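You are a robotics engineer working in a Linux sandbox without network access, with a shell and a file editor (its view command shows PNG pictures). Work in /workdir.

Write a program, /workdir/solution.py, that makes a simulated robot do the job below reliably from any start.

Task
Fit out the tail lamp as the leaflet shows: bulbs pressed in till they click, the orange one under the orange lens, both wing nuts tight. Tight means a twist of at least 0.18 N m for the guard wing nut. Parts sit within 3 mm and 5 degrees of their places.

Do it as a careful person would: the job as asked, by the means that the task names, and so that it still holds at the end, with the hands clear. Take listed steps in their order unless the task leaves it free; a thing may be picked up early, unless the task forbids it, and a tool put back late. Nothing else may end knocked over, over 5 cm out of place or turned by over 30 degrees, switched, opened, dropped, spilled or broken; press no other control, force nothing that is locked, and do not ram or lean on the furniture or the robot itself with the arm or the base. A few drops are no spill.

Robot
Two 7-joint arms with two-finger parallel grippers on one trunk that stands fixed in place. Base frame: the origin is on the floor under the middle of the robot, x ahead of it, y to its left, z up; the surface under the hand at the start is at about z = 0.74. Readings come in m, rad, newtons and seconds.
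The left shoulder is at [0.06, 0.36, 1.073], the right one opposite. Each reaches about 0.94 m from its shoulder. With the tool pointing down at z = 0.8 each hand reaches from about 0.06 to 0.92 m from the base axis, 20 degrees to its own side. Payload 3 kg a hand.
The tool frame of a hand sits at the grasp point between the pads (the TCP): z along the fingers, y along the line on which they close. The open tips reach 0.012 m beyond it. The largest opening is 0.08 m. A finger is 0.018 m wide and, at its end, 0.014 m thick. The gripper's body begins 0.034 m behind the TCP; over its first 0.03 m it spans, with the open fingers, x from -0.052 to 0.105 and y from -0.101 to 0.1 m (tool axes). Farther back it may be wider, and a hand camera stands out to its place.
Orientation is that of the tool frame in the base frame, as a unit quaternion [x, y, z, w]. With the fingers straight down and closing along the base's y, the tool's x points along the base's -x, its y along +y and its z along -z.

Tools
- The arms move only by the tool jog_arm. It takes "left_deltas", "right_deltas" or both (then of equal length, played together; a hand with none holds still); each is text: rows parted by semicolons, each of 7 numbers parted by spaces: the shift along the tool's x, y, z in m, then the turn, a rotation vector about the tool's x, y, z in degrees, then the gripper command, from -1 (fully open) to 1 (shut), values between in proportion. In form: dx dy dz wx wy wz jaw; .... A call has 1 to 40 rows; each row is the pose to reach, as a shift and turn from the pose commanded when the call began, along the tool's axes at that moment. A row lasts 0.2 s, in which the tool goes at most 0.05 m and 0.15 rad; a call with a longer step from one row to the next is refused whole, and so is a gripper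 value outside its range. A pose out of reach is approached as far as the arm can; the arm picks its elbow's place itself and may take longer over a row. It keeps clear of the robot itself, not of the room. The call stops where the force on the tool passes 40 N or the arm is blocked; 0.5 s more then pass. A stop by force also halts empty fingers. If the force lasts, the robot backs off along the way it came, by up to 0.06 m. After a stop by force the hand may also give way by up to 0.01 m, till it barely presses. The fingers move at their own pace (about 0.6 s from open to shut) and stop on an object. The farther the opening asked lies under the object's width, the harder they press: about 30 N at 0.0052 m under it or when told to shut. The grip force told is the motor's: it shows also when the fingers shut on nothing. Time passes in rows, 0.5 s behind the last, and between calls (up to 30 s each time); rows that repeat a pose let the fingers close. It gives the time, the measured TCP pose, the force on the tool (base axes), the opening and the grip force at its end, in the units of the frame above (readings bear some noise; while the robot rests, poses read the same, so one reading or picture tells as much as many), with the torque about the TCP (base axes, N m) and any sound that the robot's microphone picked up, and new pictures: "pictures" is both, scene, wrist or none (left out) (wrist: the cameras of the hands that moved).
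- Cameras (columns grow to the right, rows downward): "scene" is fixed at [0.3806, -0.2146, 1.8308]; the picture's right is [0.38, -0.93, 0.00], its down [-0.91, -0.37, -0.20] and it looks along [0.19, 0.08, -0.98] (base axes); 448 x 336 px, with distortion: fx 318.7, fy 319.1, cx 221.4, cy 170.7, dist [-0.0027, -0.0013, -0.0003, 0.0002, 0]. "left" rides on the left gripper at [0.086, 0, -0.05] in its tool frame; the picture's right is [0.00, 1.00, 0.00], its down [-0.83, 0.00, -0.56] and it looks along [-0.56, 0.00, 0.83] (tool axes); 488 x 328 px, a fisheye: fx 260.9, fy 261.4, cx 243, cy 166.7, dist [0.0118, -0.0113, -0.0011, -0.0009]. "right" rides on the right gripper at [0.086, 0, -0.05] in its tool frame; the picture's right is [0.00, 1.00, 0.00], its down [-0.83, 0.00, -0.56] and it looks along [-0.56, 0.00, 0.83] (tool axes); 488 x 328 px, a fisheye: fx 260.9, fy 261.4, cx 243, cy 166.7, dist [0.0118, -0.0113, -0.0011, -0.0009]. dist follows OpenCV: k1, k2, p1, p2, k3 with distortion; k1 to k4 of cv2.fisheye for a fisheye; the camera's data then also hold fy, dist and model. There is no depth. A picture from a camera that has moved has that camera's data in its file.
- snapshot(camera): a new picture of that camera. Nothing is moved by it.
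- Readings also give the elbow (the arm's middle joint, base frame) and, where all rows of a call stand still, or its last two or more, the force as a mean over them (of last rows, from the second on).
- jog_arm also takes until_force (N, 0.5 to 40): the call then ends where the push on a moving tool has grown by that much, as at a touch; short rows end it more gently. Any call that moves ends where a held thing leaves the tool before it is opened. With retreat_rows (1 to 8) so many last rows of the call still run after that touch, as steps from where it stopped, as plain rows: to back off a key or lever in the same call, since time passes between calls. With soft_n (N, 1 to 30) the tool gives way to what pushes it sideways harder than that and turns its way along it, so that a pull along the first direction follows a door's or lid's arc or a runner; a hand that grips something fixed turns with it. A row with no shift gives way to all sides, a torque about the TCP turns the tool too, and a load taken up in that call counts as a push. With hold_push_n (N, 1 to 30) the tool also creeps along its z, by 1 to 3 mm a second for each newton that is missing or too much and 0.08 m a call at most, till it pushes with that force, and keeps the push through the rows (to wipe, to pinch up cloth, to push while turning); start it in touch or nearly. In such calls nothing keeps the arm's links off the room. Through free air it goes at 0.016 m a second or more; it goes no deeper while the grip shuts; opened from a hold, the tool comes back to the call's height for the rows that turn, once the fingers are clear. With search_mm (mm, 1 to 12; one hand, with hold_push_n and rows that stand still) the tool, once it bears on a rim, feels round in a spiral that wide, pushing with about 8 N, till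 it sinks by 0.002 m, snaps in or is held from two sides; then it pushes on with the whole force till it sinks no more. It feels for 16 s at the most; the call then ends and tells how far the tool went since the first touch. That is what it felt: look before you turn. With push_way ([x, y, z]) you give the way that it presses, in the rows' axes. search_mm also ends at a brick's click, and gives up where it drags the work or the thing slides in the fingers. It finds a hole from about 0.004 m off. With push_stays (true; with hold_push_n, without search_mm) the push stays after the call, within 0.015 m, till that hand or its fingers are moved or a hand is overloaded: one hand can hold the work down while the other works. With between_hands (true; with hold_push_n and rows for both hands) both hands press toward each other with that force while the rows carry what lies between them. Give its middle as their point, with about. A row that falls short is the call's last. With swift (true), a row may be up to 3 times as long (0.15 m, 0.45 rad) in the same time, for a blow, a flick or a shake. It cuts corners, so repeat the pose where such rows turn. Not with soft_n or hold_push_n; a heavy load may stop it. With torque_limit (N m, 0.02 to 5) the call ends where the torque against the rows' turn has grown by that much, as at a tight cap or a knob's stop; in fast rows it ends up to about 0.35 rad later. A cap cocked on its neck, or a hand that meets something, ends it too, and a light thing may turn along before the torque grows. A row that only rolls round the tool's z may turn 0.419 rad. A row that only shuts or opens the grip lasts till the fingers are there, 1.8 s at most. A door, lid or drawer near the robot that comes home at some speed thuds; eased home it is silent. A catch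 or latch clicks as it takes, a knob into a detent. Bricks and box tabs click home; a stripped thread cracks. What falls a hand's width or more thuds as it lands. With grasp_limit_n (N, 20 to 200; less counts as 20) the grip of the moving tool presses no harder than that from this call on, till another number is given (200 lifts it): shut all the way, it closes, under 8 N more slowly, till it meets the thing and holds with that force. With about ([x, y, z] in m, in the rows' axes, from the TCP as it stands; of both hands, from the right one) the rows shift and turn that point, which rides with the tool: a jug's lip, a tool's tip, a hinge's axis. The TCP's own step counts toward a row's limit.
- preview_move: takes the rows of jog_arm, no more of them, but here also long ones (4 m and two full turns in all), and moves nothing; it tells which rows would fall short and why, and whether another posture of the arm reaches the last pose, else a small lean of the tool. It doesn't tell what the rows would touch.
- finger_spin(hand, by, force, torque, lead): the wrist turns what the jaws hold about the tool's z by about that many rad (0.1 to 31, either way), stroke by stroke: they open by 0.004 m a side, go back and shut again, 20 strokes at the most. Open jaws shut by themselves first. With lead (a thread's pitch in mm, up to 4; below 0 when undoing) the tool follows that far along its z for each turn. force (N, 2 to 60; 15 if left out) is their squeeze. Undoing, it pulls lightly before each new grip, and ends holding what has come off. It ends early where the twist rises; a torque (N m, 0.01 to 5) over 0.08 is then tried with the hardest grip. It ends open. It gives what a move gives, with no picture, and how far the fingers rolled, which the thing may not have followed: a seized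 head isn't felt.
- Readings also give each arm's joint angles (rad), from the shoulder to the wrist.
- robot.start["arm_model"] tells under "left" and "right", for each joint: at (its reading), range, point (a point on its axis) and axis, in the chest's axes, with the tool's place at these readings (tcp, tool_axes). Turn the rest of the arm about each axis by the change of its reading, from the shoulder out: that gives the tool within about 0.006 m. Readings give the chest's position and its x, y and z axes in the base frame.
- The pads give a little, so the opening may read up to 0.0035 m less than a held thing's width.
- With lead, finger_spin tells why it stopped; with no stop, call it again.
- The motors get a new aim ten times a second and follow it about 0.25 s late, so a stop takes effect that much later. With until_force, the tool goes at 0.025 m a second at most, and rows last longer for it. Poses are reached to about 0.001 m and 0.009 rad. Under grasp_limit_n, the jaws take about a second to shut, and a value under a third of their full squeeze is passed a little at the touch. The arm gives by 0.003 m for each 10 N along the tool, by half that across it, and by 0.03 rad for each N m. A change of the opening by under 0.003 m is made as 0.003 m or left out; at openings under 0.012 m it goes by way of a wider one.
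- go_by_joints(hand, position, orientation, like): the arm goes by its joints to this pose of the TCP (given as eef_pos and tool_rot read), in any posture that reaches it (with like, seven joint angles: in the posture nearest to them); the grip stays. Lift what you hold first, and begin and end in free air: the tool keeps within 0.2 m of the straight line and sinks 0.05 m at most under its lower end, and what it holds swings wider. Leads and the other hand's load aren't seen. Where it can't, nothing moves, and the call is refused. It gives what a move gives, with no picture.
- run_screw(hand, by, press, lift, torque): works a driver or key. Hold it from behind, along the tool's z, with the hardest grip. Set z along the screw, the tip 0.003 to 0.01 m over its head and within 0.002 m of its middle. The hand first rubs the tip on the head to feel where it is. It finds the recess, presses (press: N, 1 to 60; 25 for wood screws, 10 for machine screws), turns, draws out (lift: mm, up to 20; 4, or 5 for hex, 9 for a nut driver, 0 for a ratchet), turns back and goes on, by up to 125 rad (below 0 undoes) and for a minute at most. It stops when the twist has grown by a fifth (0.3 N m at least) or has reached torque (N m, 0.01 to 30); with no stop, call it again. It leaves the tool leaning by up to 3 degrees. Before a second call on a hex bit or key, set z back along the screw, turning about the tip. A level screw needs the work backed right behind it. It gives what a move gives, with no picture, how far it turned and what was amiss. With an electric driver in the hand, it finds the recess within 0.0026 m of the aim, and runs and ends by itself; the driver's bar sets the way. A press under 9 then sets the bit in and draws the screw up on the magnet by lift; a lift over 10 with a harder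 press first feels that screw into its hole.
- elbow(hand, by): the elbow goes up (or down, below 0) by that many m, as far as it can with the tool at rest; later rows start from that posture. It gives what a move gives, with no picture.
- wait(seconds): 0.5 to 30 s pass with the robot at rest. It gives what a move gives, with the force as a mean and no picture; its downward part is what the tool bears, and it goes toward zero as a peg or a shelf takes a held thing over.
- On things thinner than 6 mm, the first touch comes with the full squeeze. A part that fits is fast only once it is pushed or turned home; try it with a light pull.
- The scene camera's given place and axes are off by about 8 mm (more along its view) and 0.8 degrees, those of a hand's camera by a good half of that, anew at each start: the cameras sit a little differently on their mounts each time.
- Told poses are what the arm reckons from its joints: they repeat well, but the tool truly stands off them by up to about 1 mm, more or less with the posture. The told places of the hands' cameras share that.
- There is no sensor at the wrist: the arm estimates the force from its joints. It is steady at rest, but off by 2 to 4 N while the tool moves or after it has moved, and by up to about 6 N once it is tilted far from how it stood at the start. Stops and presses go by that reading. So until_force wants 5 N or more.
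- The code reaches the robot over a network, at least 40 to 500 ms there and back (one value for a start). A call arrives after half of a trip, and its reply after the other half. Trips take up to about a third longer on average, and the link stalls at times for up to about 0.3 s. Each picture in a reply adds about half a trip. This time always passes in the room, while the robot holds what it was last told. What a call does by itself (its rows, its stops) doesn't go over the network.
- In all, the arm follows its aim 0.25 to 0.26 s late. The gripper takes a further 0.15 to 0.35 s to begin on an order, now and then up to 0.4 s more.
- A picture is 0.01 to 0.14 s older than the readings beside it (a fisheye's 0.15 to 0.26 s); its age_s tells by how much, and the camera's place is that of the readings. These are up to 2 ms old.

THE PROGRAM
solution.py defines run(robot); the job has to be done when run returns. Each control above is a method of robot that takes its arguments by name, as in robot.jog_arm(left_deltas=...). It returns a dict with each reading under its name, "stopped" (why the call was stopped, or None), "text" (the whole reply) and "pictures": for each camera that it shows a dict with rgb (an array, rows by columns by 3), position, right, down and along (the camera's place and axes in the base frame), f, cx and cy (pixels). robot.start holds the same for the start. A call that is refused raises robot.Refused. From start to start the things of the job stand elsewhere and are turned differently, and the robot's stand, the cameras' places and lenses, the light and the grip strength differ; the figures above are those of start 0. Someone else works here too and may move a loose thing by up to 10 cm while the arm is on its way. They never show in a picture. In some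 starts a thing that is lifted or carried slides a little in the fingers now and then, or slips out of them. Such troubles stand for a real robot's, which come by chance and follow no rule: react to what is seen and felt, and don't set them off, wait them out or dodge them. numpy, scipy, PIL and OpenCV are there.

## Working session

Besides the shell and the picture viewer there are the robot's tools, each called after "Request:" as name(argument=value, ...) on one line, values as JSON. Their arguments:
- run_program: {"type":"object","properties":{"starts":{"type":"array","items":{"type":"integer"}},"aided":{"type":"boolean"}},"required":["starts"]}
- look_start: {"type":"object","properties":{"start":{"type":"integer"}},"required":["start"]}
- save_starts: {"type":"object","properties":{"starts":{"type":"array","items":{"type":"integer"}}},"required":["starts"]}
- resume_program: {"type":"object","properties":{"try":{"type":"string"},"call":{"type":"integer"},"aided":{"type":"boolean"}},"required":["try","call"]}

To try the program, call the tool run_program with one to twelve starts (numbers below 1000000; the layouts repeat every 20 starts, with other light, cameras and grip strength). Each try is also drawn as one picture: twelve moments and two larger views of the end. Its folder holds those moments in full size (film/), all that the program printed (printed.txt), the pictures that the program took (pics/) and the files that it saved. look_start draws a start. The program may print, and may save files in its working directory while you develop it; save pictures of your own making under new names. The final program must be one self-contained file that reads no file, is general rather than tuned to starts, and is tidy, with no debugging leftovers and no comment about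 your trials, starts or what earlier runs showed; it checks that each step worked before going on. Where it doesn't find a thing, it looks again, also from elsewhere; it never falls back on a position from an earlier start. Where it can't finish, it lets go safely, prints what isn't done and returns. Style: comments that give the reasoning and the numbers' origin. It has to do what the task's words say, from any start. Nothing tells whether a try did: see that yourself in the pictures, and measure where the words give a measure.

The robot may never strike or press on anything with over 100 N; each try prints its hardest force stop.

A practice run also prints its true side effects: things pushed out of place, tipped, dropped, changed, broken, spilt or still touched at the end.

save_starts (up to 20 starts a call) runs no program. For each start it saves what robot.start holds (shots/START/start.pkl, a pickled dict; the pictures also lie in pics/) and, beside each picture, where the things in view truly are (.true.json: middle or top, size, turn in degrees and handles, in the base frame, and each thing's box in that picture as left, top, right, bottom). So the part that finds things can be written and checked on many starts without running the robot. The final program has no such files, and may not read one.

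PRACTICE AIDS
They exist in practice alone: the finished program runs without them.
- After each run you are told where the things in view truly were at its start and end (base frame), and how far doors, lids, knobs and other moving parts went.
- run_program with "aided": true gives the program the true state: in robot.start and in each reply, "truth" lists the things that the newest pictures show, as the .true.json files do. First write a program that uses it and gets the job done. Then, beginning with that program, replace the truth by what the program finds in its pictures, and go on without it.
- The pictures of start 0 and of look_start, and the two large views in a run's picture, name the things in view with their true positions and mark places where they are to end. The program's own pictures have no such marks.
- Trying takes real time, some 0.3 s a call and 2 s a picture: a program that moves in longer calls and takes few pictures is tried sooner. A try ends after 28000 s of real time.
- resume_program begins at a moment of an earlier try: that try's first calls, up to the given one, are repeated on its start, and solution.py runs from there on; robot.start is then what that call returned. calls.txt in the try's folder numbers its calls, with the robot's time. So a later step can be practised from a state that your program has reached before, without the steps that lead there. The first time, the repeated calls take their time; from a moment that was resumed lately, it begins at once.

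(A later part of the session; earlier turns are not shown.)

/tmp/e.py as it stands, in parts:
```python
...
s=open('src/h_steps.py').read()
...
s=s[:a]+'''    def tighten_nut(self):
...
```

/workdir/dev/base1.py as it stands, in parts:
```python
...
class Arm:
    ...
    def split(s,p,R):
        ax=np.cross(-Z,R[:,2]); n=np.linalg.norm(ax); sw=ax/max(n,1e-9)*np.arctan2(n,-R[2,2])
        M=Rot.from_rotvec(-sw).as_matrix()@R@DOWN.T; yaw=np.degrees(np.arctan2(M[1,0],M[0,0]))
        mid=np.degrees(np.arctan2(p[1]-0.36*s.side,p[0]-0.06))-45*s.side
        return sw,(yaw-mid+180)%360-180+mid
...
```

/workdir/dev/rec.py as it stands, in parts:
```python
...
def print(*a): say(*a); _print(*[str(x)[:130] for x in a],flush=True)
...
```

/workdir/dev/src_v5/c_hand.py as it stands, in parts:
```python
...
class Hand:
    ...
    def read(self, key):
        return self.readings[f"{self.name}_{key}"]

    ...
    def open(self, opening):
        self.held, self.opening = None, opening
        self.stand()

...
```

Request:
run_program(starts=[29,36,37,32,33,28], aided=true)

```text
start 29: the program ran to its end; ended at 1479 s after 855 calls; force stops 0; side effects: lamp nut1 on the floor; picture: runs/028_start29/film.png
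truly, at the start (base frame, m): lamp guard middle [0.82, -0.08, 0.771], turned -90.0 degrees; reflector bowl middle [0.595, -0.33, 0.763], turned -90.0 degrees; orange lens middle [0.715, -0.13, 0.767], turned -90.0 degrees; reflector bowl middle [0.51, -0.357, 0.751], turned 34.0 degrees; red lens middle [0.715, 0.07, 0.767], turned -90.0 degrees; reflector bowl middle [0.733, -0.325, 0.763], turned -62.0 degrees; red lens middle [0.715, -0.23, 0.767], turned -90.0 degrees; reflector bowl middle [0.659, -0.44, 0.763], turned 49.0 degrees; white lens middle [0.715, -0.03, 0.767], turned -90.0 degrees; orange bulb middle [0.631, 0.296, 0.762], turned -156.0 degrees; clear bulb middle [0.498, 0.159, 0.75], turned -143.0 degrees; clear bulb middle [0.621, 0.219, 0.762], turned 166.0 degrees; clear bulb middle [0.493, 0.208, 0.75], turned 169.0 degrees; guard wing nut middle [0.776, 0.328, 0.75], turned -68.0 degrees; guard wing nut middle [0.713, 0.272, 0.759], turned 134.0 degrees; tail lamp housing middle [0.599, -0.075, 0.782], turned -90.0 degrees
truly, at the end (base frame, m): lamp guard middle [0.603, -0.08, 0.816], turned -90.0 degrees; orange lens middle [0.603, 0.046, 0.802], turned -77.0 degrees; red lens middle [0.603, -0.123, 0.801], turned -98.0 degrees; red lens middle [0.603, -0.039, 0.801], turned -80.0 degrees; white lens middle [0.603, -0.207, 0.801], turned -97.0 degrees; guard wing nut middle [0.603, 0.095, 0.807], turned -15.0 degrees
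Trouble: the wing nut slipped out of the left hand.
Trouble: no wing nut lies as it is needed.
Trouble: no wing nut lies as it is needed.
Trouble: no wing nut lies as it is needed.
GAVE UP wing nut
END 855

start 36: the program ran to its end; ended at 2244 s after 1290 calls; force stops 2, the hardest at 42 N; side effects: none; picture: runs/028_start36/film.png
truly, at the start (base frame, m): lamp guard middle [0.77, -0.03, 0.771], turned -90.0 degrees; reflector bowl middle [0.519, -0.28, 0.763], turned -165.0 degrees; orange lens middle [0.665, -0.08, 0.767], turned -90.0 degrees; reflector bowl middle [0.478, -0.421, 0.758], turned 165.0 degrees; red lens middle [0.665, 0.12, 0.767], turned -90.0 degrees; reflector bowl middle [0.635, -0.28, 0.763], turned -90.0 degrees; red lens middle [0.665, -0.18, 0.767], turned -90.0 degrees; reflector bowl middle [0.67, -0.37, 0.763], turned -157.0 degrees; white lens middle [0.665, 0.02, 0.767], turned -90.0 degrees; orange bulb middle [0.458, 0.165, 0.75], turned 54.0 degrees; clear bulb middle [0.535, 0.329, 0.762], turned -94.0 degrees; clear bulb middle [0.574, 0.234, 0.762], turned -26.0 degrees; clear bulb middle [0.478, 0.241, 0.75], turned 120.0 degrees; guard wing nut middle [0.618, 0.379, 0.749], turned -72.0 degrees; guard wing nut middle [0.785, 0.256, 0.759], turned 49.0 degrees; tail lamp housing middle [0.549, -0.024, 0.782], turned -90.0 degrees
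truly, at the end (base frame, m): lamp guard middle [0.551, -0.029, 0.814], turned -90.0 degrees; reflector bowl middle [0.423, 0.001, 0.751], turned 174.0 degrees; orange lens middle [0.551, 0.097, 0.801], turned -79.0 degrees; reflector bowl middle [0.476, -0.42, 0.758], turned 166.0 degrees; red lens middle [0.373, 0.089, 0.755], turned -142.0 degrees; reflector bowl middle [0.634, 0.025, 0.777], turned -61.0 degrees; red lens middle [0.551, 0.013, 0.801], turned -59.0 degrees; white lens middle [0.675, 0.042, 0.767], turned -88.0 degrees; clear bulb middle [0.551, -0.07, 0.787], turned 90.0 degrees; guard wing nut middle [0.551, 0.148, 0.807], turned -11.0 degrees; guard wing nut middle [0.552, -0.204, 0.807], turned 152.0 degrees
Trouble: the clear bulb did not click home.
Trouble: the bulb would not go into its socket.
Trouble: the right hand did not get where it was sent (stopped in row 1 (right hand): the force on the tool passed its limit at 40
Trouble: no orange bulb lies as it is needed.
GAVE UP orange bulb
Trouble: the bowl stays 12 mm over its seat.
Trouble: the bowl stays 20 mm over its seat.
Trouble: the bowl slipped out of the right hand.
Trouble: the bowl stays 13 mm over its seat.
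GAVE UP bowl
Trouble: the red lens stays 15 mm over its seat.
Trouble: the red lens stays 10 mm over its seat.
Trouble: the red lens stays 8 mm over its seat.
Trouble: the fingers met something 17 mm over the white lens.
GAVE UP orange lens
END 1290

start 37: the program ran to its end; ended at 1470 s after 892 calls; force stops 0; side effects: none; picture: runs/028_start37/film.png
truly, at the start (base frame, m): lamp guard middle [0.87, -0.03, 0.771], turned -90.0 degrees; reflector bowl middle [0.561, -0.296, 0.751], turned 161.0 degrees; orange lens middle [0.765, -0.08, 0.767], turned -90.0 degrees; reflector bowl middle [0.699, -0.435, 0.762], turned -9.0 degrees; red lens middle [0.765, 0.12, 0.767], turned -90.0 degrees; reflector bowl middle [0.848, -0.333, 0.763], turned -71.0 degrees; red lens middle [0.765, -0.18, 0.767], turned -90.0 degrees; reflector bowl middle [0.734, -0.335, 0.763], turned -44.0 degrees; white lens middle [0.765, 0.02, 0.767], turned -90.0 degrees; orange bulb middle [0.63, 0.309, 0.762], turned -92.0 degrees; clear bulb middle [0.666, 0.272, 0.762], turned -45.0 degrees; clear bulb middle [0.536, 0.233, 0.75], turned -16.0 degrees; clear bulb middle [0.667, 0.316, 0.762], turned 163.0 degrees; guard wing nut middle [0.753, 0.273, 0.759], turned 16.0 degrees; guard wing nut middle [0.718, 0.37, 0.758], turned 158.0 degrees; tail lamp housing middle [0.649, -0.024, 0.782], turned -90.0 degrees
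truly, at the end (base frame, m): lamp guard middle [0.653, -0.029, 0.814], turned -90.0 degrees; orange lens middle [0.652, 0.097, 0.801], turned -86.0 degrees; reflector bowl middle [0.638, -0.499, 0.751], turned -29.0 degrees; red lens middle [0.653, -0.071, 0.801], turned -96.0 degrees; red lens middle [0.653, 0.013, 0.801], turned -81.0 degrees; white lens middle [0.652, -0.154, 0.801], turned -100.0 degrees; guard wing nut middle [0.652, 0.148, 0.807], turned 168.0 degrees; guard wing nut middle [0.653, -0.204, 0.807], turned -31.0 degrees
Trouble: the bowl is no longer where it was seen.
Trouble: the right hand can't look at the bowl.
Trouble: the right hand can't look at the bowl.
Trouble: the right hand can't look at the bowl.
GAVE UP bowl
END 889

start 32: the program ran to its end; ended at 1275 s after 788 calls; force stops 0; side effects: none; picture: runs/028_start32/film.png
truly, at the start (base frame, m): lamp guard middle [0.87, -0.08, 0.771], turned -90.0 degrees; reflector bowl middle [0.596, -0.338, 0.763], turned -64.0 degrees; orange lens middle [0.765, -0.13, 0.767], turned -90.0 degrees; reflector bowl middle [0.574, -0.478, 0.758], turned 138.0 degrees; red lens middle [0.765, 0.07, 0.767], turned -90.0 degrees; reflector bowl middle [0.801, -0.485, 0.762], turned 32.0 degrees; red lens middle [0.765, -0.23, 0.767], turned -90.0 degrees; reflector bowl middle [0.846, -0.34, 0.763], turned 60.0 degrees; white lens middle [0.765, -0.03, 0.767], turned -90.0 degrees; orange bulb middle [0.579, 0.315, 0.756], turned 153.0 degrees; clear bulb middle [0.561, 0.028, 0.75], turned -95.0 degrees; clear bulb middle [0.568, 0.269, 0.75], turned -31.0 degrees; clear bulb middle [0.586, 0.217, 0.757], turned -155.0 degrees; guard wing nut middle [0.738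, 0.213, 0.759], turned -56.0 degrees; guard wing nut middle [0.872, 0.226, 0.759], turned 23.0 degrees; tail lamp housing middle [0.649, -0.074, 0.782], turned -90.0 degrees
truly, at the end (base frame, m): lamp guard middle [0.652, -0.08, 0.814], turned -90.0 degrees; orange lens middle [0.653, 0.045, 0.801], turned -82.0 degrees; red lens middle [0.652, -0.122, 0.801], turned -90.0 degrees; red lens middle [0.652, -0.038, 0.801], turned -82.0 degrees; white lens middle [0.652, -0.206, 0.801], turned -87.0 degrees; guard wing nut middle [0.653, 0.096, 0.807], turned 163.0 degrees; guard wing nut middle [0.651, -0.256, 0.807], turned -35.0 degrees
END 788

start 33: the program ran to its end; ended at 1317 s after 831 calls; force stops 0; side effects: none; picture: runs/028_start33/film.png
truly, at the start (base frame, m): lamp guard middle [0.87, 0.02, 0.771], turned -90.0 degrees; reflector bowl middle [0.7, -0.234, 0.763], turned -134.0 degrees; orange lens middle [0.765, -0.03, 0.767], turned -90.0 degrees; reflector bowl middle [0.598, -0.342, 0.763], turned 111.0 degrees; red lens middle [0.765, 0.17, 0.767], turned -90.0 degrees; reflector bowl middle [0.829, -0.263, 0.763], turned -171.0 degrees; red lens middle [0.765, -0.13, 0.767], turned -90.0 degrees; reflector bowl middle [0.768, -0.359, 0.763], turned 76.0 degrees; white lens middle [0.765, 0.07, 0.767], turned -90.0 degrees; orange bulb middle [0.566, 0.127, 0.75], turned -103.0 degrees; clear bulb middle [0.499, 0.233, 0.75], turned 35.0 degrees; clear bulb middle [0.559, 0.385, 0.75], turned -66.0 degrees; clear bulb middle [0.685, 0.407, 0.762], turned -151.0 degrees; guard wing nut middle [0.845, 0.371, 0.759], turned -47.0 degrees; guard wing nut middle [0.882, 0.314, 0.759], turned -146.0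 degrees; tail lamp housing middle [0.649, 0.026, 0.782], turned -90.0 degrees
truly, at the end (base frame, m): lamp guard middle [0.652, 0.019, 0.814], turned -90.0 degrees; orange lens middle [0.652, 0.145, 0.801], turned -84.0 degrees; red lens middle [0.651, 0.062, 0.801], turned -92.0 degrees; red lens middle [0.652, -0.022, 0.801], turned -70.0 degrees; white lens middle [0.652, -0.106, 0.801], turned -88.0 degrees; guard wing nut middle [0.652, 0.196, 0.807], turned 179.0 degrees; guard wing nut middle [0.652, -0.156, 0.807], turned -27.0 degrees
END 830

start 28: the program ran to its end; ended at 1534 s after 812 calls; force stops 0; side effects: none; picture: runs/028_start28/film.png
truly, at the start (base frame, m): lamp guard middle [0.82, 0.02, 0.771], turned -90.0 degrees; reflector bowl middle [0.502, -0.323, 0.751], turned -162.0 degrees; orange lens middle [0.715, -0.03, 0.767], turned -90.0 degrees; reflector bowl middle [0.602, -0.336, 0.763], turned -146.0 degrees; red lens middle [0.715, 0.17, 0.767], turned -90.0 degrees; reflector bowl middle [0.73, -0.221, 0.763], turned -175.0 degrees; red lens middle [0.715, -0.13, 0.767], turned -90.0 degrees; reflector bowl middle [0.714, -0.365, 0.763], turned -115.0 degrees; white lens middle [0.715, 0.07, 0.767], turned -90.0 degrees; orange bulb middle [0.653, 0.358, 0.762], turned -43.0 degrees; clear bulb middle [0.596, 0.389, 0.762], turned -151.0 degrees; clear bulb middle [0.512, -0.031, 0.75], turned 21.0 degrees; clear bulb middle [0.5, 0.339, 0.75], turned 131.0 degrees; guard wing nut middle [0.786, 0.27, 0.759], turned 115.0 degrees; guard wing nut middle [0.709, 0.312, 0.759], turned -163.0 degrees; tail lamp housing middle [0.599, 0.026, 0.782], turned -90.0 degrees
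truly, at the end (base frame, m): lamp guard middle [0.6, 0.019, 0.814], turned -89.0 degrees; orange lens middle [0.599, 0.145, 0.801], turned -87.0 degrees; red lens middle [0.6, 0.061, 0.801], turned -94.0 degrees; red lens middle [0.601, -0.023, 0.801], turned -78.0 degrees; white lens middle [0.601, -0.107, 0.801], turned -93.0 degrees; guard wing nut middle [0.602, -0.158, 0.807], turned 156.0 degrees; guard wing nut middle [0.598, 0.194, 0.807], turned -8.0 degrees
END 810
```

```bash
cd /workdir; grep -v "roll \|blade\|hold moved\|confirm\|elbow" runs/028_start36/log.txt | cut -c1-200 | head -90
```

```text
[   32   26] lamp [ 0.5529 -0.0293  0.7736] 0.24 bias [-1.3215 -0.8674  0.    ]
[   32   26] == fit_bulb  call 23
[   50   47] survey missing [] call 38
[   62   55]   inspect left ['clear bulb at [0.5349 0.3293 0.762 ] tilt 90 m0.93 | err [-0.1  0.3 -0. ] true tilt 90 yaw -94.0']
[   62   55]   pick left clear bulb call 43 tcp [0.5409 0.3289 0.768 ] lean 0 open 28 w 19 cost 0.0 feel 0
[   74   63]     shut left 0.0192 23.4 z 0.7675 F [1.3, -0.4, -0.5]
[   75   64]   hand_over call 50
[   88   78]     shut right 0.0186 28.0 z 0.9720 F [-2.7, -0.5, 2.9]
[  115  114]     lowered right over 1.4 xy err [-0.3  0.8] at [0.5528 0.0125 0.8131]
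[  132  223]     push {'hold_push_n': 10, 'search_mm': 3} tcp [0.5497 0.0164 0.8099] F [-3.3, -1.4, 10.7] w 0.0189
[  141  274]     pressed [0.549  0.0216 0.8055] F [-0.8, 11.4, 8.7]
[  147  292]     shut right 0.0 0.0 z 0.8455 F [0.2, -1.6, 0.9]
[  150  295]     lowered right over 0.2 xy err [-0.  -0.4] at [0.5527 0.0127 0.822 ]
[  159  324]     pressed [0.5527 0.0123 0.8117] F [-0.7, 1.1, -0.3]
[  160  328] Trouble: the clear bulb did not click home.
[  160  328] RECOVER call 103
[  180  349] survey missing [('clear bulb', 1)] call 121
[  180  349] == fit_bulb  call 121
[  190  358]   inspect left ['clear bulb at [0.4783 0.2427 0.7504] tilt 90 m0.93 | err [0.3 1.7 0.4] true tilt 90 yaw 120.0']
[  201  368]   inspect right ['orange bulb at [0.458  0.1663 0.75  ] tilt 90 m0.75 | err [-0.   1.3 -0. ] true tilt 90 yaw 54.0']
[  201  369]   pick right orange bulb call 130 tcp [0.4584 0.1697 0.7578] lean 12 open 28 w 19 cost 2.5 feel 0
[  214  378]     shut right 0.0189 23.1 z 0.7578 F [-1.1, -1.1, 1.8]
[  216  380]   lay_down right orange bulb lean False call 139
[  224  391]     lowered right over 0.4 xy err [0.6 0.2] at [0.418  0.1704 0.7578]
[  236  401]   inspect left ['orange bulb at [0.4237 0.1726 0.75  ] tilt 90 m0.82 | err [-0.3  1.6 -0. ] true tilt 90 yaw 63.0']
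[  236  401]   pick left orange bulb call 150 tcp [0.429  0.1699 0.756 ] lean 0 open 28 w 19 cost 0.0 feel 0
[  246  409]     shut left 0.0192 24.1 z 0.7561 F [0.6, 0.9, -0.2]
[  248  410]   hand_over call 156
[  261  427]     shut right 0.0189 27.5 z 0.9717 F [-3.1, -0.9, 1.2]
[  289  465]     lowered right over -7.2 xy err [0.1 0.1] at [0.5523 0.0965 0.8131]
[  292  488]    heard snap call 185
[  294  494]     pressed [0.553  0.0964 0.8042] F [-0.3, -2.8, 5.0]
[  296  502] == fit_bulb  call 188
[  305  510]   inspect left ['clear bulb at [0.4784 0.2425 0.75  ] tilt 90 m0.87 | err [ 0.4  1.5 -0. ] true tilt 90 yaw 120.0']
[  305  511]   pick left clear bulb call 193 tcp [0.4745 0.2437 0.7627] lean 12 open 26 w 18 cost 5.5 feel 3
[  315  530]     shut left 0.0186 23.7 z 0.7604 F [-0.1, 0.6, 3.7]
[  316  535]   lay_down left clear bulb lean False call 199
[  322  542]     lowered left over -0.1 xy err [ 0.3 -0. ] at [0.4183 0.2091 0.7603]
[  331  550]   inspect left ['clear bulb at [0.4225 0.212  0.75  ] tilt 90 m0.91 | err [ 0.5  1.  -0. ] true tilt 90 yaw 70.0']
[  331  550]   pick left clear bulb call 209 tcp [0.4281 0.21   0.756 ] lean 0 open 28 w 19 cost 0.0 feel 0
[  344  560]     shut left 0.0192 23.7 z 0.7550 F [1.1, -0.1, -0.1]
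[  345  561]   hand_over call 217
[  359  579]     shut right 0.0189 27.9 z 0.9728 F [-2.5, -0.9, 1.3]
[  386  647]     lowered right over 14.1 xy err [-1.   0.4] at [0.5528 0.0133 0.8131]
[  394  703]     push {'hold_push_n': 10, 'search_mm': 3} tcp [0.5432 0.0114 0.8169] F [0.2, -0.9, 1.9] w 0.0195
[  425  754]     lowered right over 18.1 xy err [0.8 0.2] at [0.554  0.0186 0.8131]
[  433  800]     push {'hold_push_n': 10, 'search_mm': 3} tcp [0.5529 0.0116 0.8235] F [-1.5, -1.2, 1.6] w 0.0192
[  460  840]     lowered right over 16.8 xy err [ 0.7 -0.5] at [0.5541 0.0191 0.8131]
[  465  868]     push {'hold_push_n': 10, 'search_mm': 3} tcp [0.556  0.0118 0.8237] F [-1.7, 0.5, 1.9] w 0.0195
[  466  871] Trouble: the bulb would not go into its socket.
[  466  871] RECOVER call 279
[  468  873]   lay_down right clear bulb lean 45 call 280
[  474  880]     lowered right over -1.2 xy err [ 0.2 -0.7] at [0.4146 0.0243 0.7687]
[  495  898] survey missing [('clear bulb', 1)] call 302
[  495  898] == fit_bulb  call 302
[  502  904]   inspect left ['clear bulb at [0.4197 0.0076 0.75  ] tilt 90 m0.85 | err [ 0.7  1.6 -0. ] true tilt 90 yaw 31.0']
[  502  904]   pick left clear bulb call 306 tcp [0.4167 0.0094 0.7578] lean 12 open 28 w 19 cost 2.5 feel 0
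[  512  911]     shut left 0.0186 22.6 z 0.7578 F [-0.2, -1.2, 0.3]
[  513  912]   lay_down left clear bulb lean False call 312
[  518  916]     lowered left over -0.5 xy err [ 0.5 -0.9] at [0.4194 0.0095 0.758 ]
[  526  923]   inspect left ['clear bulb at [0.4227 0.0101 0.75  ] tilt 90 m0.90 | err [-0.3  2.1 -0. ] true tilt 90 yaw 71.0']
[  526  923]   pick left clear bulb call 321 tcp [0.4283 0.0082 0.756 ] lean 0 open 28 w 19 cost 0.0 feel 0
[  538  930]     shut left 0.0192 24.1 z 0.7556 F [1.0, 0.4, -1.0]
[  539  931]   hand_over call 327
[  553  946]     shut right 0.0189 28.7 z 0.9727 F [-2.1, -1.6, 1.6]
[  579  996]     lowered right over 17.7 xy err [-0.1  0.3] at [0.5521 0.0161 0.8131]
[  588 1042]     push {'hold_push_n': 10, 'search_mm': 3} tcp [0.5518 0.0107 0.8079] F [-1.5, -2.2, 1.7] w 0.0189
[  596 1084]     pressed [0.5524 0.0113 0.8044] F [-0.2, 0.2, 1.7]
[  600 1090]     shut right 0.0003 0.0 z 0.8445 F [-1.4, -0.6, 0.1]
[  605 1093]     lowered right over -0.4 xy err [-0.  -0.3] at [0.5527 0.0127 0.822 ]
[  614 1117]     pressed [0.5527 0.0125 0.81  ] F [-0.1, -2.0, 3.0]
[  614 1121]    stopped: stopped in row 1 (right hand): the force on the tool passed its limit at 40 N (the readings are from after the stop); the commanded pose is now the me call 381
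[  614 1121] Trouble: the right hand did not get where it was sent (stopped in row 1 (right hand): the force on the tool passed its limit at 40 N (the readings are from after the stop); the commanded 
[  614 1121] RECOVER call 381
[  636 1144] survey missing [('clear bulb', 1)] call 399
[  636 1144] == fit_bulb  call 399
[  643 1150]   inspect left ['clear bulb at [0.5753 0.2354 0.762 ] tilt 90 m0.90 | err [ 0.3  1.4 -0. ] true tilt 90 yaw -26.0']
[  643 1151]   pick left clear bulb call 403 tcp [0.5738 0.2395 0.7771] lean 12 open 26 w 18 cost 8.0 feel 3
[  654 1159]     shut left 0.0186 23.3 z 0.7740 F [1.0, -0.8, -0.3]
[  655 1160]   lay_down left clear bulb lean False call 409
[  667 1172]     lowered left over -0.5 xy err [ 0.2 -0.4] at [0.4188 0.2084 0.762 ]
[  676 1179]   inspect left ['clear bulb at [0.4213 0.2119 0.75  ] tilt 90 m0.90 | err [ 0.3  1.9 -0. ] true tilt 90 yaw 74.0']
[  676 1179]   pick left clear bulb call 423 tcp [0.4271 0.2103 0.756 ] lean 0 open 28 w 19 cost 0.0 feel 0
[  687 1187]     shut left 0.0192 24.0 z 0.7561 F [1.3, -0.4, 0.0]
[  688 1188]   hand_over call 429
[  703 1205]     shut right 0.0186 27.9 z 0.9710 F [-3.3, -3.2, 2.8]
[  728 1232]     lowered right over -7.7 xy err [-0.3 -0.3] at [ 0.5535 -0.0713  0.8131]
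[  732 1260]    heard snap call 458
[  733 1266]     pressed [ 0.5539 -0.0712  0.8033] F [-0.6, -1.6, 1.6]
[  736 1273] == fit_bulb  call 461
```

```bash
cd /workdir && grep -n -B14 -A8 "slipped" runs/028_start29/log.txt | cut -c1-220; grep -n -B3 -A3 "left the tool" runs/028_start29/joints.txt | cut -c1-300
```

```text
134-[  885 1215]     shut left 0.0173 25.0 z 0.7534 F [1.1, 0.3, 1.9]
135-[  886 1217]   lay_down left wing nut lean False call 519
136-[  892 1226]     lowered left over -0.2 xy err [-0.2  0.1] at [0.4737 0.2392 0.7534]
137-[  903 1235]   inspect left ['wing nut at [0.4736 0.2377 0.7469] tilt 90 m0.86 roll -18 | err [ 0.6 -0.3 -0.1] true tilt 90 yaw 75.0']
138-[  903 1235]   pick left wing nut call 528 tcp [0.4729 0.2391 0.7543] lean 9 open 28 w 17 cost 0.0 feel 0
139-[  912 1242]     shut left 0.0168 24.9 z 0.7542 F [-0.2, 0.4, 1.9]
140-[  913 1244]   hand_over call 534
141-[  932 1266]     shut right 0.0307 25.7 z 0.9632 F [4.6, 3.5, 1.8]
142-[  935 1269]   lay_down right wing nut lean 20 call 545
143-[  948 1282]     lowered right over -0.4 xy err [ 0.7 -0.1] at [ 0.4236 -0.002   0.7591]
144-[  962 1293]   inspect left ['wing nut at [ 0.4237 -0.0039  0.7495] tilt 0 m0.84 roll 0 | err [-0.3 -0.9  0.5] true tilt 0 yaw 10.0']
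145-[  962 1293]   pick left wing nut call 559 tcp [ 0.4237 -0.0039  0.7625] lean 0 open 16 w 3 cost 0.0 feel 0
146-[  972 1301]     shut left 0.0027 25.3 z 0.7625 F [1.2, 1.4, -0.3]
147-[  974 1304]    stopped: stopped in row 3 (left hand): the held thing left the tool; the commanded pose is now the measured one call 566
148:[  976 1304] Trouble: the wing nut slipped out of the left hand.
149-[  976 1304] RECOVER call 566
150-[  976 1305]    heard thud call 567
151-[ 1006 1330] survey missing [('wing nut', 1)] call 585
152-[ 1006 1330] == start_nut  call 585
153-[ 1016 1339]   inspect left ['wing nut at [0.7766 0.3276 0.7496] tilt 71 m0.83 roll -33 | err [ 0.6 -0.4  0.6] true tilt 73 yaw -67.0']
154-[ 1016 1339]   pick left wing nut call 590 tcp [0.7759 0.3327 0.753 ] lean 0 open 34 w 20 cost 8.7 feel 0
155-[ 1027 1350]     shut left 0.0158 25.3 z 0.7530 F [1.3, 1.0, 2.1]
156-[ 1028 1359]   lay_down left wing nut lean False call 597
```

```bash
cd /workdir && awk '$1>=560 && $1<=568' runs/028_start29/joints.txt | cut -c1-330; sed -n 560,568p runs/028_start29/calls.txt; grep -h "blade" runs/028_start36/log.txt | head -8; awk '$1>=72 && $1<=104' runs/028_start36/joints.txt | cut -c1-400
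```

```text
560 964 l 2 [ 0.424 -0.002  0.824] j [ 43.  20.   2. 134.  -1.  26. -44.] el [0.2  0.23 1.34] []
561 967 l 99 [ 0.424 -0.004  0.803] j [  43.   23.    2.  134.   -2.   23. -122.] el [0.21 0.22 1.33] []
563 971 l 13 [ 0.424 -0.004  0.762] j [  43.   30.    2.  132.   -3.   19. -121.] el [0.22 0.2  1.31] []
564 972 l 1 [ 0.424 -0.004  0.762] j [  43.   30.    2.  132.   -3.   19. -121.] el [0.22 0.2  1.31] []
565 974 l 3 [ 0.423 -0.004  0.792] j [  42.   25.    3.  133.   -3.   22. -121.] el [0.21 0.22 1.33] []
566 976 l 3 [ 0.423 -0.004  0.867] j [  40.   14.    5.  135.   -2.   31. -121.] el [0.17 0.25 1.36] []
567 977 l 1 [ 0.423 -0.004  0.867] j [  40.   14.    5.  135.   -2.   31. -121.] el [0.17 0.25 1.36] []
568 978 l 3 [ 0.423 -0.004  0.907] j [  40.    9.    5.  134.   -1.   37. -122.] el [0.15 0.27 1.37] []
560 964.5 s jog_arm
561 967.3 s go_by_joints
562 967.6 s snapshot
563 971.2 s jog_arm
564 972.5 s jog_arm
565 974.0 s jog_arm
566 975.5 s jog_arm
567 976.8 s jog_arm
568 978.2 s jog_arm
[   94   86]     blade 20 [ 0.2 -1. ] 0.39/0.030
[   98   91]     blade 11 [-0.4  0.4] 0.42/0.031
[  101   95]     blade 12 [-0.  -1.2] 0.42/0.037
[  267  434]     blade 167 [ 0.2 -1.2] 0.48/0.029
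[  271  438]     blade 167 [-0.6  1.4] 0.45/0.025
[  366  587]     blade 169 [ 0.8 -1.2] 0.46/0.051
[  369  592]     blade 169 [0.4 1.2] 0.35/0.027
[  405  722]     blade 168 [6.8 0.4] 0.34/0.027
72 112 r 2 [0.553 0.012 0.834] j [ 36.  31.   1. 112.  -1.  37. -65.] el [ 0.25 -0.22  1.3 ] []
73 115 r 12 [0.552 0.013 0.814] j [ 36.  34.   1. 112.  -1.  35. -64.] el [ 0.26 -0.21  1.29] []
74 132 r 10 [0.55  0.016 0.81 ] j [ 36.  34.   1. 112.  -3.  33. -63.] el [ 0.26 -0.21  1.29] []
75 133 r 1 [0.55  0.016 0.81 ] j [ 36.  34.   1. 112.  -3.  33. -63.] el [ 0.26 -0.21  1.29] []
76 134 r 1 [0.55  0.017 0.809] j [ 36.  34.   1. 112.  -3.  33. -63.] el [ 0.26 -0.21  1.29] []
77 134 r 1 [0.55  0.019 0.808] j [ 36.  34.   1. 112.  -3.  33. -63.] el [ 0.26 -0.21  1.29] []
78 135 r 1 [0.55  0.02  0.808] j [ 37.  34.   1. 112.  -3.  33. -63.] el [ 0.26 -0.21  1.29] []
79 136 r 1 [0.55  0.021 0.807] j [ 37.  35.   1. 112.  -3.  33. -63.] el [ 0.26 -0.21  1.29] []
80 137 r 1 [0.549 0.022 0.806] j [ 37.  35.   1. 112.  -3.  32. -63.] el [ 0.26 -0.21  1.28] []
81 138 r 1 [0.549 0.023 0.805] j [ 37.  35.   1. 111.  -3.  32. -63.] el [ 0.26 -0.21  1.28] []
82 138 r 1 [0.549 0.023 0.805] j [ 36.  35.   2. 111.  -3.  32. -63.] el [ 0.26 -0.21  1.28] []
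83 139 r 1 [0.549 0.023 0.805] j [ 36.  35.   2. 111.  -2.  33. -63.] el [ 0.26 -0.21  1.28] []
84 140 r 1 [0.549 0.023 0.805] j [ 36.  35.   2. 111.  -2.  33. -63.] el [ 0.26 -0.21  1.28] []
85 141 r 1 [0.549 0.022 0.806] j [ 36.  35.   2. 112.  -2.  32. -63.] el [ 0.26 -0.21  1.29] []
86 143 r 1 [0.549 0.022 0.806] j [ 36.  35.   2. 112.  -3.  32. -63.] el [ 0.26 -0.21  1.29] []
87 144 r 4 [0.549 0.015 0.84 ] j [ 36.  30.   2. 113.  -3.  37. -63.] el [ 0.25 -0.22  1.3 ] []
88 145 r 2 [0.549 0.021 0.845] j [ 36.  30.   2. 113.  -2.  36. -63.] el [ 0.24 -0.22  1.31] []
89 147 r 1 [0.548 0.022 0.846] j [ 36.  30.   2. 113.  -2.  36. -63.] el [ 0.24 -0.22  1.31] []
90 148 r 99 [0.553 0.013 0.842] j [ 38.  30.  -1. 112.   1.  37. -45.] el [ 0.24 -0.22  1.3 ] []
91 150 r 9 [0.553 0.012 0.822] j [ 38.  33.  -1. 112.   1.  36. -45.] el [ 0.25 -0.21  1.29] []
92 151 r 1 [0.553 0.012 0.82 ] j [ 38.  33.  -1. 112.   1.  36. -45.] el [ 0.25 -0.21  1.29] []
93 152 r 1 [0.553 0.012 0.818] j [ 38.  33.  -1. 112.   1.  36. -45.] el [ 0.25 -0.21  1.29] []
94 153 r 1 [0.553 0.012 0.816] j [ 38.  34.  -1. 112.   1.  35. -45.] el [ 0.25 -0.21  1.29] []
95 154 r 1 [0.553 0.012 0.814] j [ 38.  34.  -1. 111.   1.  35. -45.] el [ 0.25 -0.21  1.29] []
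96 154 r 1 [0.553 0.012 0.812] j [ 38.  34.  -1. 111.   1.  35. -45.] el [ 0.25 -0.21  1.29] []
97 155 r 1 [0.553 0.012 0.812] j [ 38.  34.  -1. 111.   1.  35. -45.] el [ 0.25 -0.21  1.29] []
98 156 r 1 [0.553 0.012 0.812] j [ 38.  34.  -1. 111.   1.  35. -45.] el [ 0.25 -0.21  1.29] []
99 157 r 1 [0.553 0.012 0.812] j [ 38.  34.  -1. 112.   1.  34. -45.] el [ 0.25 -0.21  1.29] []
100 157 r 1 [0.554 0.012 0.812] j [ 38.  34.  -1. 111.   1.  34. -46.] el [ 0.26 -0.21  1.29] []
101 158 r 1 [0.554 0.013 0.812] j [ 38.  34.  -1. 111.   1.  34. -46.] el [ 0.26 -0.21  1.29] []
102 159 r 1 [0.553 0.012 0.812] j [ 38.  34.  -1. 111.   1.  35. -45.] el [ 0.25 -0.21  1.29] []
103 160 r 4 [0.553 0.012 0.851] j [ 38.  29.  -1. 112.   0.  39. -45.] el [ 0.24 -0.22  1.31] []
104 162 r 1 [0.553 0.012 0.851] j [ 38.  29.  -1. 112.   0.  39. -45.] el [ 0.24 -0.22  1.31] []
```

View /workdir/runs/028_start29/film.png

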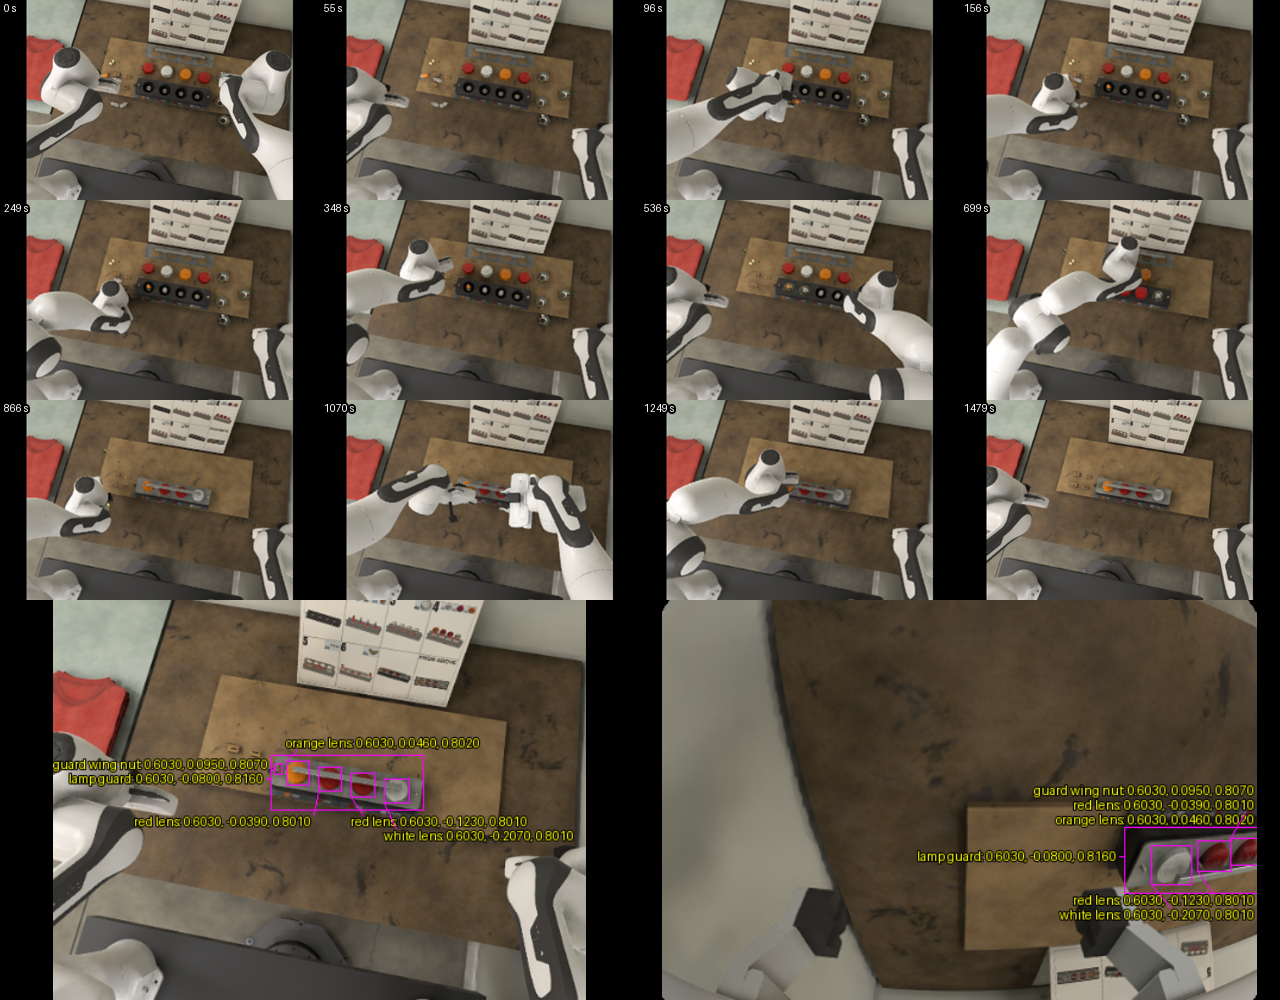

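```bash
cd /workdir && cat > dev/brief.py <<'E'
import sys,re,numpy as np
for run in sys.argv[1:]:
    L=open(f'runs/{run}/log.txt').read().split('\n'); out=[]; cur=''
    bl=[]; strokes=0
    for i,l in enumerate(L):
        t=l[1:6].strip(); s=l[13:].strip()
        if s.startswith('=='):
            cur=s.split()[1]+' '+' '.join(s.split()[2:-2]); 
            if 'tighten' in s: strokes=0
        if s.startswith('blade'): bl.append(s.split()[1]+s[s.index('['):s.index(']')+1].replace('  ',' '))
        if s.startswith('lowered') and 'lay_down' not in L[i-1] and 'lay_down' not in L[i-2]:
            o=float(s.split()[3]); k=cur.strip()
            if k=='fit_bulb': out.append('\n  bulb %s over %.1f'%(' '.join(bl),o)); bl=[]
            else: out.append('%s%s %.1f'%('\n  ' if 'nut' in k else '',k.replace('set_in ','').replace('orange ','')[:9],o))
        if s.startswith('push'):
            p=np.array(re.findall(r'-?\d+\.?\d*',s[s.index('tcp'):s.index('F')]),float); j=i
            while 'lowered' not in L[j]: j-=1
            q=np.array(re.findall(r'-?\d+\.?\d*',L[j][L[j].index(' at '):]),float); out.append('search%s'%np.round((p-q)*1000).astype(int))
        if s.startswith('heard'): out.append(s.split()[1])
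        if s.startswith('pressed'): out.append('pressed z%s'%s.split(']')[0].split()[-1])
        if s.startswith('hold moved'):
            p=np.array(re.findall(r'-?\d+\.?\d*',s[:s.index('deg')]),float)
            if np.linalg.norm(p[:3])>2.6 or p[3]>5: out.append('hold%s'%p)
        if s.startswith('confirm'):
            p=np.array(re.findall(r'-?\d+\.?\d*',s[:s.index(']')]),float); m=float(re.search(r' m(\d\.\d+)',s).group(1))
            if 'bowl' in s and (np.abs(p).max()>2 or m<0.36): out.append('confirm%s m%.2f'%(p,m))
        if s.startswith('nut seen'): out.append(s[:s.index(']')+1].replace('  ',' ')+' '+s[s.index('err'):s.index('true')].replace('  ',' '))
        if s.startswith('roll'):
            strokes+=float(s.split()[1])/180
            if not any(x in L[i+1] for x in ('roll ','shut')): out.append('turned %.1f w %s Tz %s'%(strokes,s.split()[7],s.split()[9]))
        if s.startswith(('Trouble','REFUSED','LAMP','stopped','GAVE','Stopped','The lamp','END')) or 'LOST' in s or (s.startswith('survey') and '[]' not in s): out.append('\n  !%s %s'%(t,s[:110]))
    print(run,' '.join(out), l[:12] if l else L[-2][:12])
E
python3 dev/brief.py 028_start29 028_start37 028_start32 028_start33 028_start28 | cut -c1-330
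```

```text
028_start29 
  bulb 169[ 1. -0.2] 168[ 0.4 -0.8] over 0.9 search[ 0  0 -6] snap pressed z0.8056 
  bulb 169[ 1.6 -0. ] 169[1. 0.2] over -8.0 snap pressed z0.8036 
  bulb 11[ 0.8 -0. ] 11[-0. -0.] over -8.1 snap pressed z0.8037 
  bulb 34[ 1.4 -0. ] 34[ 0.2 -0.8] over -7.4 snap pressed z0.8039 hold[-0.   0.3  3.2  0.9] bowl 0.7 bowl 0.2 bowl 0.2 bowl 0.7 lens 0.4 lens 1.5 lens 0.5 lens 0.6 guard -0.1 
  !974 stopped: stopped in row 3 (left hand): the held thing left the tool; the commanded pose is now the measured on 
  !976 Trouble: the wing nut slipped out of the left hand. thud 
  !1006 survey missing [('wing nut', 1)] call 585 
  start_nut -8.0 nut seen [-0.1 -0.9 -0.1] err [ 0.2 -0.6 -0.4]  turned 12.4 w 0.0118 Tz 0.51 
  !1356 survey missing [('wing nut', 1)] call 773 
  !1356 Trouble: no wing nut lies as it is needed. 
  !1380 survey missing [('wing nut', 1)] call 790 
  !1403 survey missing [('wing nut', 1)] call 805 
  !1403 Trouble: no wing nut lies as it is needed. 
  !1428 survey missing [('wing nut', 1)] call 822 
  !1451 survey missing [('wing nut', 1)] call 837 
  !1451 Trouble: no wing nut lies as it is needed. 
  !1451 GAVE UP wing nut 
  !1474 survey missing [('wing nut', 1)] call 854 
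  !1479 END 855 [ 1479 2932]
028_start37 
  !81 REFUSED go_by_joints it found no way there; nothing moved after call 51 (array([ 18.,  23.,  -2., 138.,   2.,  
  bulb 101[ 0.6 -1.2] 101[1.6 0.8] over -1.8 search[-1  0 -8] snap pressed z0.8037 
  !182 REFUSED go_by_joints it found no way there; nothing moved after call 109 (array([ 10.,  21.,  -1., 142.,   1., 
  bulb 9[-0. -1.6] 9[0.4 1.2] over -7.8 snap pressed z0.804 
  !283 REFUSED go_by_joints it found no way there; nothing moved after call 165 (array([ 10.,  21.,  -1., 142.,   1., 
  bulb 9[ 0.8 -1. ] 10[1.2 1.4] over -2.0 search[-1  0 -9] snap pressed z0.8031 
  bulb 168[-0.4 -0.6] 169[0.6 1.6] over -7.5 snap pressed z0.8038 bowl 0.0 bowl 10.2 search[-1 -1  0] 
  !535 Trouble: the bowl is no longer where it was seen. bowl 0.1 
  !595 Trouble: the right hand can't look at the bowl. 
  !615 Trouble: the right hand can't look at the bowl. 
  !637 Trouble: the right hand can't look at the bowl. 
  !637 GAVE UP bowl lens 4.1 search[0 0 0] lens 0.6 lens 4.4 search[-1  0  0] lens 0.5 guard 16.2 search[ 1  0 -1] 
  start_nut -7.9 nut seen [-1.3 0.4 -0.8] err [ 0.7 0.3 -0.5]  turned 12.4 w 0.0095 Tz 0.68 
  start_nut 0.3 search[ 0  2 -8] nut seen [ 0.1 0.9 -0.5] err [-0.2 1.2 -0.5]  
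  !1463 stopped: stopped in row 3 (right hand): the torque grew by the amount asked; the commanded pose is now the mea turned 11.2 w 0.0133 Tz 0.54 
  !1470 END 889 [ 1470 3409]
028_start32 
  bulb 0[1. 1.4] 1[-1. -1.2] over -7.7 snap pressed z0.8031 
  bulb 12[1.4 1.2] 12[-0.8 -0.6] over -8.0 snap pressed z0.8038 
  bulb 163[ 0.8 -0. ] 162[-1. -0.4] over -6.4 snap pressed z0.8051 
  bulb 34[1.2 1. ] 34[-0.2 -1.2] over -8.5 snap pressed z0.8029 bowl 0.4 bowl 0.7 
  !483 inspect right LOST bowl at [ 0.5953 -0.3374  0.763 ] tilt 0 m0.85 | err [-83.7  12.6   0. ] true tilt 0 yaw -5 bowl 0.9 bowl 0.5 lens 0.3 lens 0.4 lens 0.5 lens -0.3 guard -0.1 
  start_nut -8.1 nut seen [-0.2 -0.8 -1.2] err [-1.1 0. -1.4]  turned 12.4 w 0.0099 Tz 0.4 
  start_nut -7.9 nut seen [-0.9 -0.1 0.2] err [-0. -0.2 0.4]  turned 11.2 w 0.0144 Tz 0.75 
  !1275 END 788 [ 1275 3353]
028_start33 
  bulb 34[-0.4 1.8] 35[ 0.4 -0.4] over -7.2 snap pressed z0.8042 
  !167 REFUSED go_by_joints it found no way there; nothing moved after call 110 (array([ 14.,  18.,   0., 150.,   1., 
  bulb 124[0.6 0.6] 123[ 0.8 -0.6] over -7.5 snap pressed z0.8031 
  bulb 28[-0.  1.8] 28[ 0.6 -1.6] over -7.8 snap pressed z0.803 
  bulb 12[0.6 1.8] 13[ 1. -1.6] over -7.8 snap pressed z0.8023 bowl 1.2 bowl 0.2 bowl -0.1 bowl -0.4 lens 0.5 lens 4.4 search[-2  1  0] lens 2.9 search[ 1  1 -1] hold[-1.1 -0.   2.9  2.3] lens 4.2 search[ 0 -2  0] guard 15.7 search[ 0 -1  0] 
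  start_nut -8.2 nut seen [0.2 0.4 0.3] err [-1.9 -0.4 0. ]  turned 12.4 w 0.0125 Tz 0.35 
  start_nut -1.4 search[-2  1 -8] nut seen [-0.1 0.1 -1.4] err [-0.4 -0.6 -1.4]  turned 11.2 w 0.0143 Tz 0.47 
  !1317 END 830 [ 1317 3663]
028_start28 
  bulb 0[ 1.6 -1. ] 0[0.2 0.6] over -7.4 snap pressed z0.8032 
  bulb 167[ 1.8 -0.4] 167[0.2 0.6] over -8.1 snap pressed z0.8038 
  !290 REFUSED go_by_joints it found no way there; nothing moved after call 155 (array([  7.,  16.,  -2., 152.,   3., 
  bulb 12[ 0.6 -0.4] 11[-0.8 1. ] over -7.6 snap pressed z0.8032 
  !414 REFUSED go_by_joints it found no way there; nothing moved after call 221 (array([  4.,  16.,  -0., 153.,   1., 
  bulb 169[1.6 0.6] 169[ 0.2 -0.6] over -7.5 snap pressed z0.8032 bowl 0.3 bowl 0.3 bowl 0.4 bowl 0.6 lens 0.3 lens 0.4 lens 0.5 hold[-1.  -0.   2.5  2.6] lens 0.7 guard 16.1 search[0 1 0] 
  start_nut -8.1 nut seen [-0.3 -0.8 -0.1] err [ 0.1 0.4 -0.1]  turned 12.4 w 0.0105 Tz 0.36 
  start_nut -8.1 nut seen [-0.5 0.  0.4] err [-0.1 -0.3 0.3]  
  !1526 stopped: stopped in row 3 (right hand): the torque grew by the amount asked; the commanded pose is now the mea turned 11.2 w 0.0125 Tz 0.54 
  !1534 END 810 [ 1534 3753]
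```

```bash
cd /workdir && python3 dev/brief.py 028_start36 | cut -c1-300; grep -h "hold moved" runs/028_start36/log.txt | cut -c1-150
```

```text
028_start36 
  bulb 20[ 0.2 -1. ] 11[-0.4 0.4] 12[-0. -1.2] over 1.4 search[-3  4 -3] pressed z0.8055 
  bulb  over 0.2 pressed z0.8117 
  !160 Trouble: the clear bulb did not click home. 
  !180 survey missing [('clear bulb', 1)] call 121 
  bulb 167[ 0.2 -1.2] 167[-0.6 1.4] over -7.2 snap pressed z0.8042 
  bulb 169[ 0.8 -1.2] 169[0.4 1.2] over 14.1 search[-10  -2   4] 
  bulb 168[6.8 0.4] 168[ 5.4 -0.2] over 18.1 search[-1 -7 10] 
  bulb 168[7.2 0.6] 168[ 6. -0.4] over 16.8 search[ 2 -7 11] 
  !466 Trouble: the bulb would not go into its socket. 
  !495 survey missing [('clear bulb', 1)] call 302 
  bulb 13[ 2.4 -1.2] 11[4.6 1. ] over 17.7 search[ 0 -5 -5] pressed z0.8044 
  bulb  over -0.4 pressed z0.81 
  !614 stopped: stopped in row 1 (right hand): the force on the tool passed its limit at 40 N (the readings are from  
  !614 Trouble: the right hand did not get where it was sent (stopped in row 1 (right hand): the force on the tool pa 
  !636 survey missing [('clear bulb', 1)] call 399 
  bulb 93[ 0.2 -1. ] 94[0.6 1.2] over -7.7 snap pressed z0.8033 
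  !754 survey missing [('clear bulb', 1)] call 477 
  !754 Trouble: no orange bulb lies as it is needed. 
  !754 GAVE UP orange bulb 
  !776 survey missing [('clear bulb', 1)] call 494 bowl 0.4 bowl 13.9 search[ 1  2 13] search[ 2 -1 12] search[ 2 -4 12] 
  !895 Trouble: the bowl stays 12 mm over its seat. 
  !923 survey missing [('clear bulb', 1)] call 565 
  !953 stopped: stopped in row 2 (right hand): the force on the tool passed its limit at 42 N (the readings are from  bowl 19.4 search[ 1 -3 20] search[ 2 -6 20] search[ 2 -8 20] 
  !1007 Trouble: the bowl stays 20 mm over its seat. 
  !1040 survey missing [('clear bulb', 1)] call 619 hold[2.6 0.3 3.6 0.2] 
  !1067 stopped: stopped in row 2 (right hand): the held thing left the tool; the commanded pose is now the measured o 
  !1068 Trouble: the bowl slipped out of the right hand. 
  !1086 survey missing [('bowl', 1), ('clear bulb', 1)] call 654 hold[-0.6 -0.3 -2.2 34.8] bowl 14.0 search[ 2  3 13] search[ 2  6 13] search[ 4  6 13] 
  !1169 Trouble: the bowl stays 13 mm over its seat. 
  !1169 GAVE UP bowl 
  !1196 survey missing [('white lens', 1), ('bowl', 1), ('clear bulb', 1)] call 703 lens 16.5 search[ 0 -5 16] search[ 2 -5 16] search[-1 -5 15] 
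  !1279 Trouble: the red lens stays 15 mm over its seat. 
  !1306 survey missing [('bowl', 1)] call 751 lens 16.0 search[ 4 -4 10] search[ 0 -4 10] search[ 3 -4 10] 
  !1373 Trouble: the red lens stays 10 mm over its seat. 
  !1406 survey missing [('bowl', 1)] call 804 
  !1415 inspect right LOST white lens at [ 0.4764 -0.4222  0.7669] tilt 22 m0.62 | err [-189.6 -443.2   -0.1] true til hold[-0.2  0.6  2.6  4. ] lens 0.5 lens 13.7 search[-2 -8 12] search[-7 -5 12] search[-4 -1  8] 
  !1512 Trouble: the red lens stays 8 mm over its seat. 
  !1543 LAMP MOVED [-0.9169  2.2268] -0.5208499734178703 
  !1543 survey missing [('red lens', 1), ('bowl', 1)] call 879 lens 6.5 search[ 0 -3  1] 
  !1597 Trouble: the fingers met something 17 mm over the white lens. 
  !1597 GAVE UP orange lens 
  !1618 survey missing [('bowl', 1), ('clear bulb', 1)] call 932 guard 16.2 search[ 1 -2 -1] 
  start_nut 0.2 search[ 1 -2 -8] nut seen [ 0.2 0.8 -0.1] err [ 1.  1.3 -0.2]  turned 12.4 w 0.0118 Tz 0.46 
  start_nut -8.0 nut seen [-0.4 0.7 -0.2] err [ 0.1 1.1 -0.4]  turned 11.2 w 0.0144 Tz 0.61 
  !2244 END 1290 [ 2244 5054]
[  802 1336]     hold moved [ 1.7  0.5 -0.6] 0.7 deg bowl at [0.5508 0.0965 0.8289] tilt 1 m0.77 | err [-1.2 -0.5  0.9] true tilt 0 yaw -149.0
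[  835 1382]     hold moved [ 2.2  0.4 -0.9] 0.6 deg bowl at [0.5512 0.012  0.8304] tilt 1 m0.66 | err [-0.8 -1.   0.4] true tilt 0 yaw -165.0
[  948 1760]     hold moved [ 2.2  0.5 -0.8] 0.5 deg bowl at [0.5527 0.0098 0.8297] tilt 1 m0.49 | err [-1.3 -1.2  0.7] true tilt 0 yaw -91.0
[ 1067 2097]     hold moved [2.6 0.3 3.6] 0.2 deg bowl at [0.5508 0.0116 0.8278] tilt 0 m0.70 | err [-2.2 -1.4  1.8] true tilt 0 yaw -86.0
[ 1109 2142]     hold moved [-0.6 -0.3 -2.2] 34.8 deg bowl at [0.5527 0.012  0.8314] tilt 35 m0.32 | err [-1.3  2.  -0.6] true tilt 41 yaw -142.0
[ 1220 2480]     hold moved [0.6 0.6 1. ] 0.2 deg red lens at [0.5515 0.0141 0.8408] tilt 0 m0.45 | err [-0.5  0.1 -1.2] true tilt 0 yaw -91.0
[ 1329 2792]     hold moved [ 0.5 -0.4  0.9] 2.2 deg red lens at [0.5521 0.014  0.8397] tilt 2 m0.82 | err [ 0.1  1.  -1.3] true tilt 0 yaw -93.0
[ 1437 3056]     hold moved [-0.2  0.6  2.6] 4.0 deg orange lens at [0.5519 0.097  0.8384] tilt 4 m0.52 | err [-0.1  1.  -2.6] true tilt 0 yaw -79.0
[ 1471 3096]     hold moved [ 0.2 -0.5  0.9] 1.1 deg red lens at [0.5524 0.013  0.8397] tilt 1 m0.70 | err [ 0.4  1.  -1.3] true tilt 0 yaw -120.0
[ 1570 3386]     hold moved [-1.   0.5  0.7] 1.4 deg red lens at [0.5524 0.0159 0.8403] tilt 1 m0.61 | err [-0.6  0.9 -0.7] true tilt 0 yaw -58.0
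[ 1641 3509]     hold moved [ 0.4  0.2 -1.5] 0.7 deg guard at [ 0.5515 -0.0271  0.856 ] tilt 1 m0.74 | err [-0.5 -0.1  1. ] true tilt 0 yaw -90.0
```

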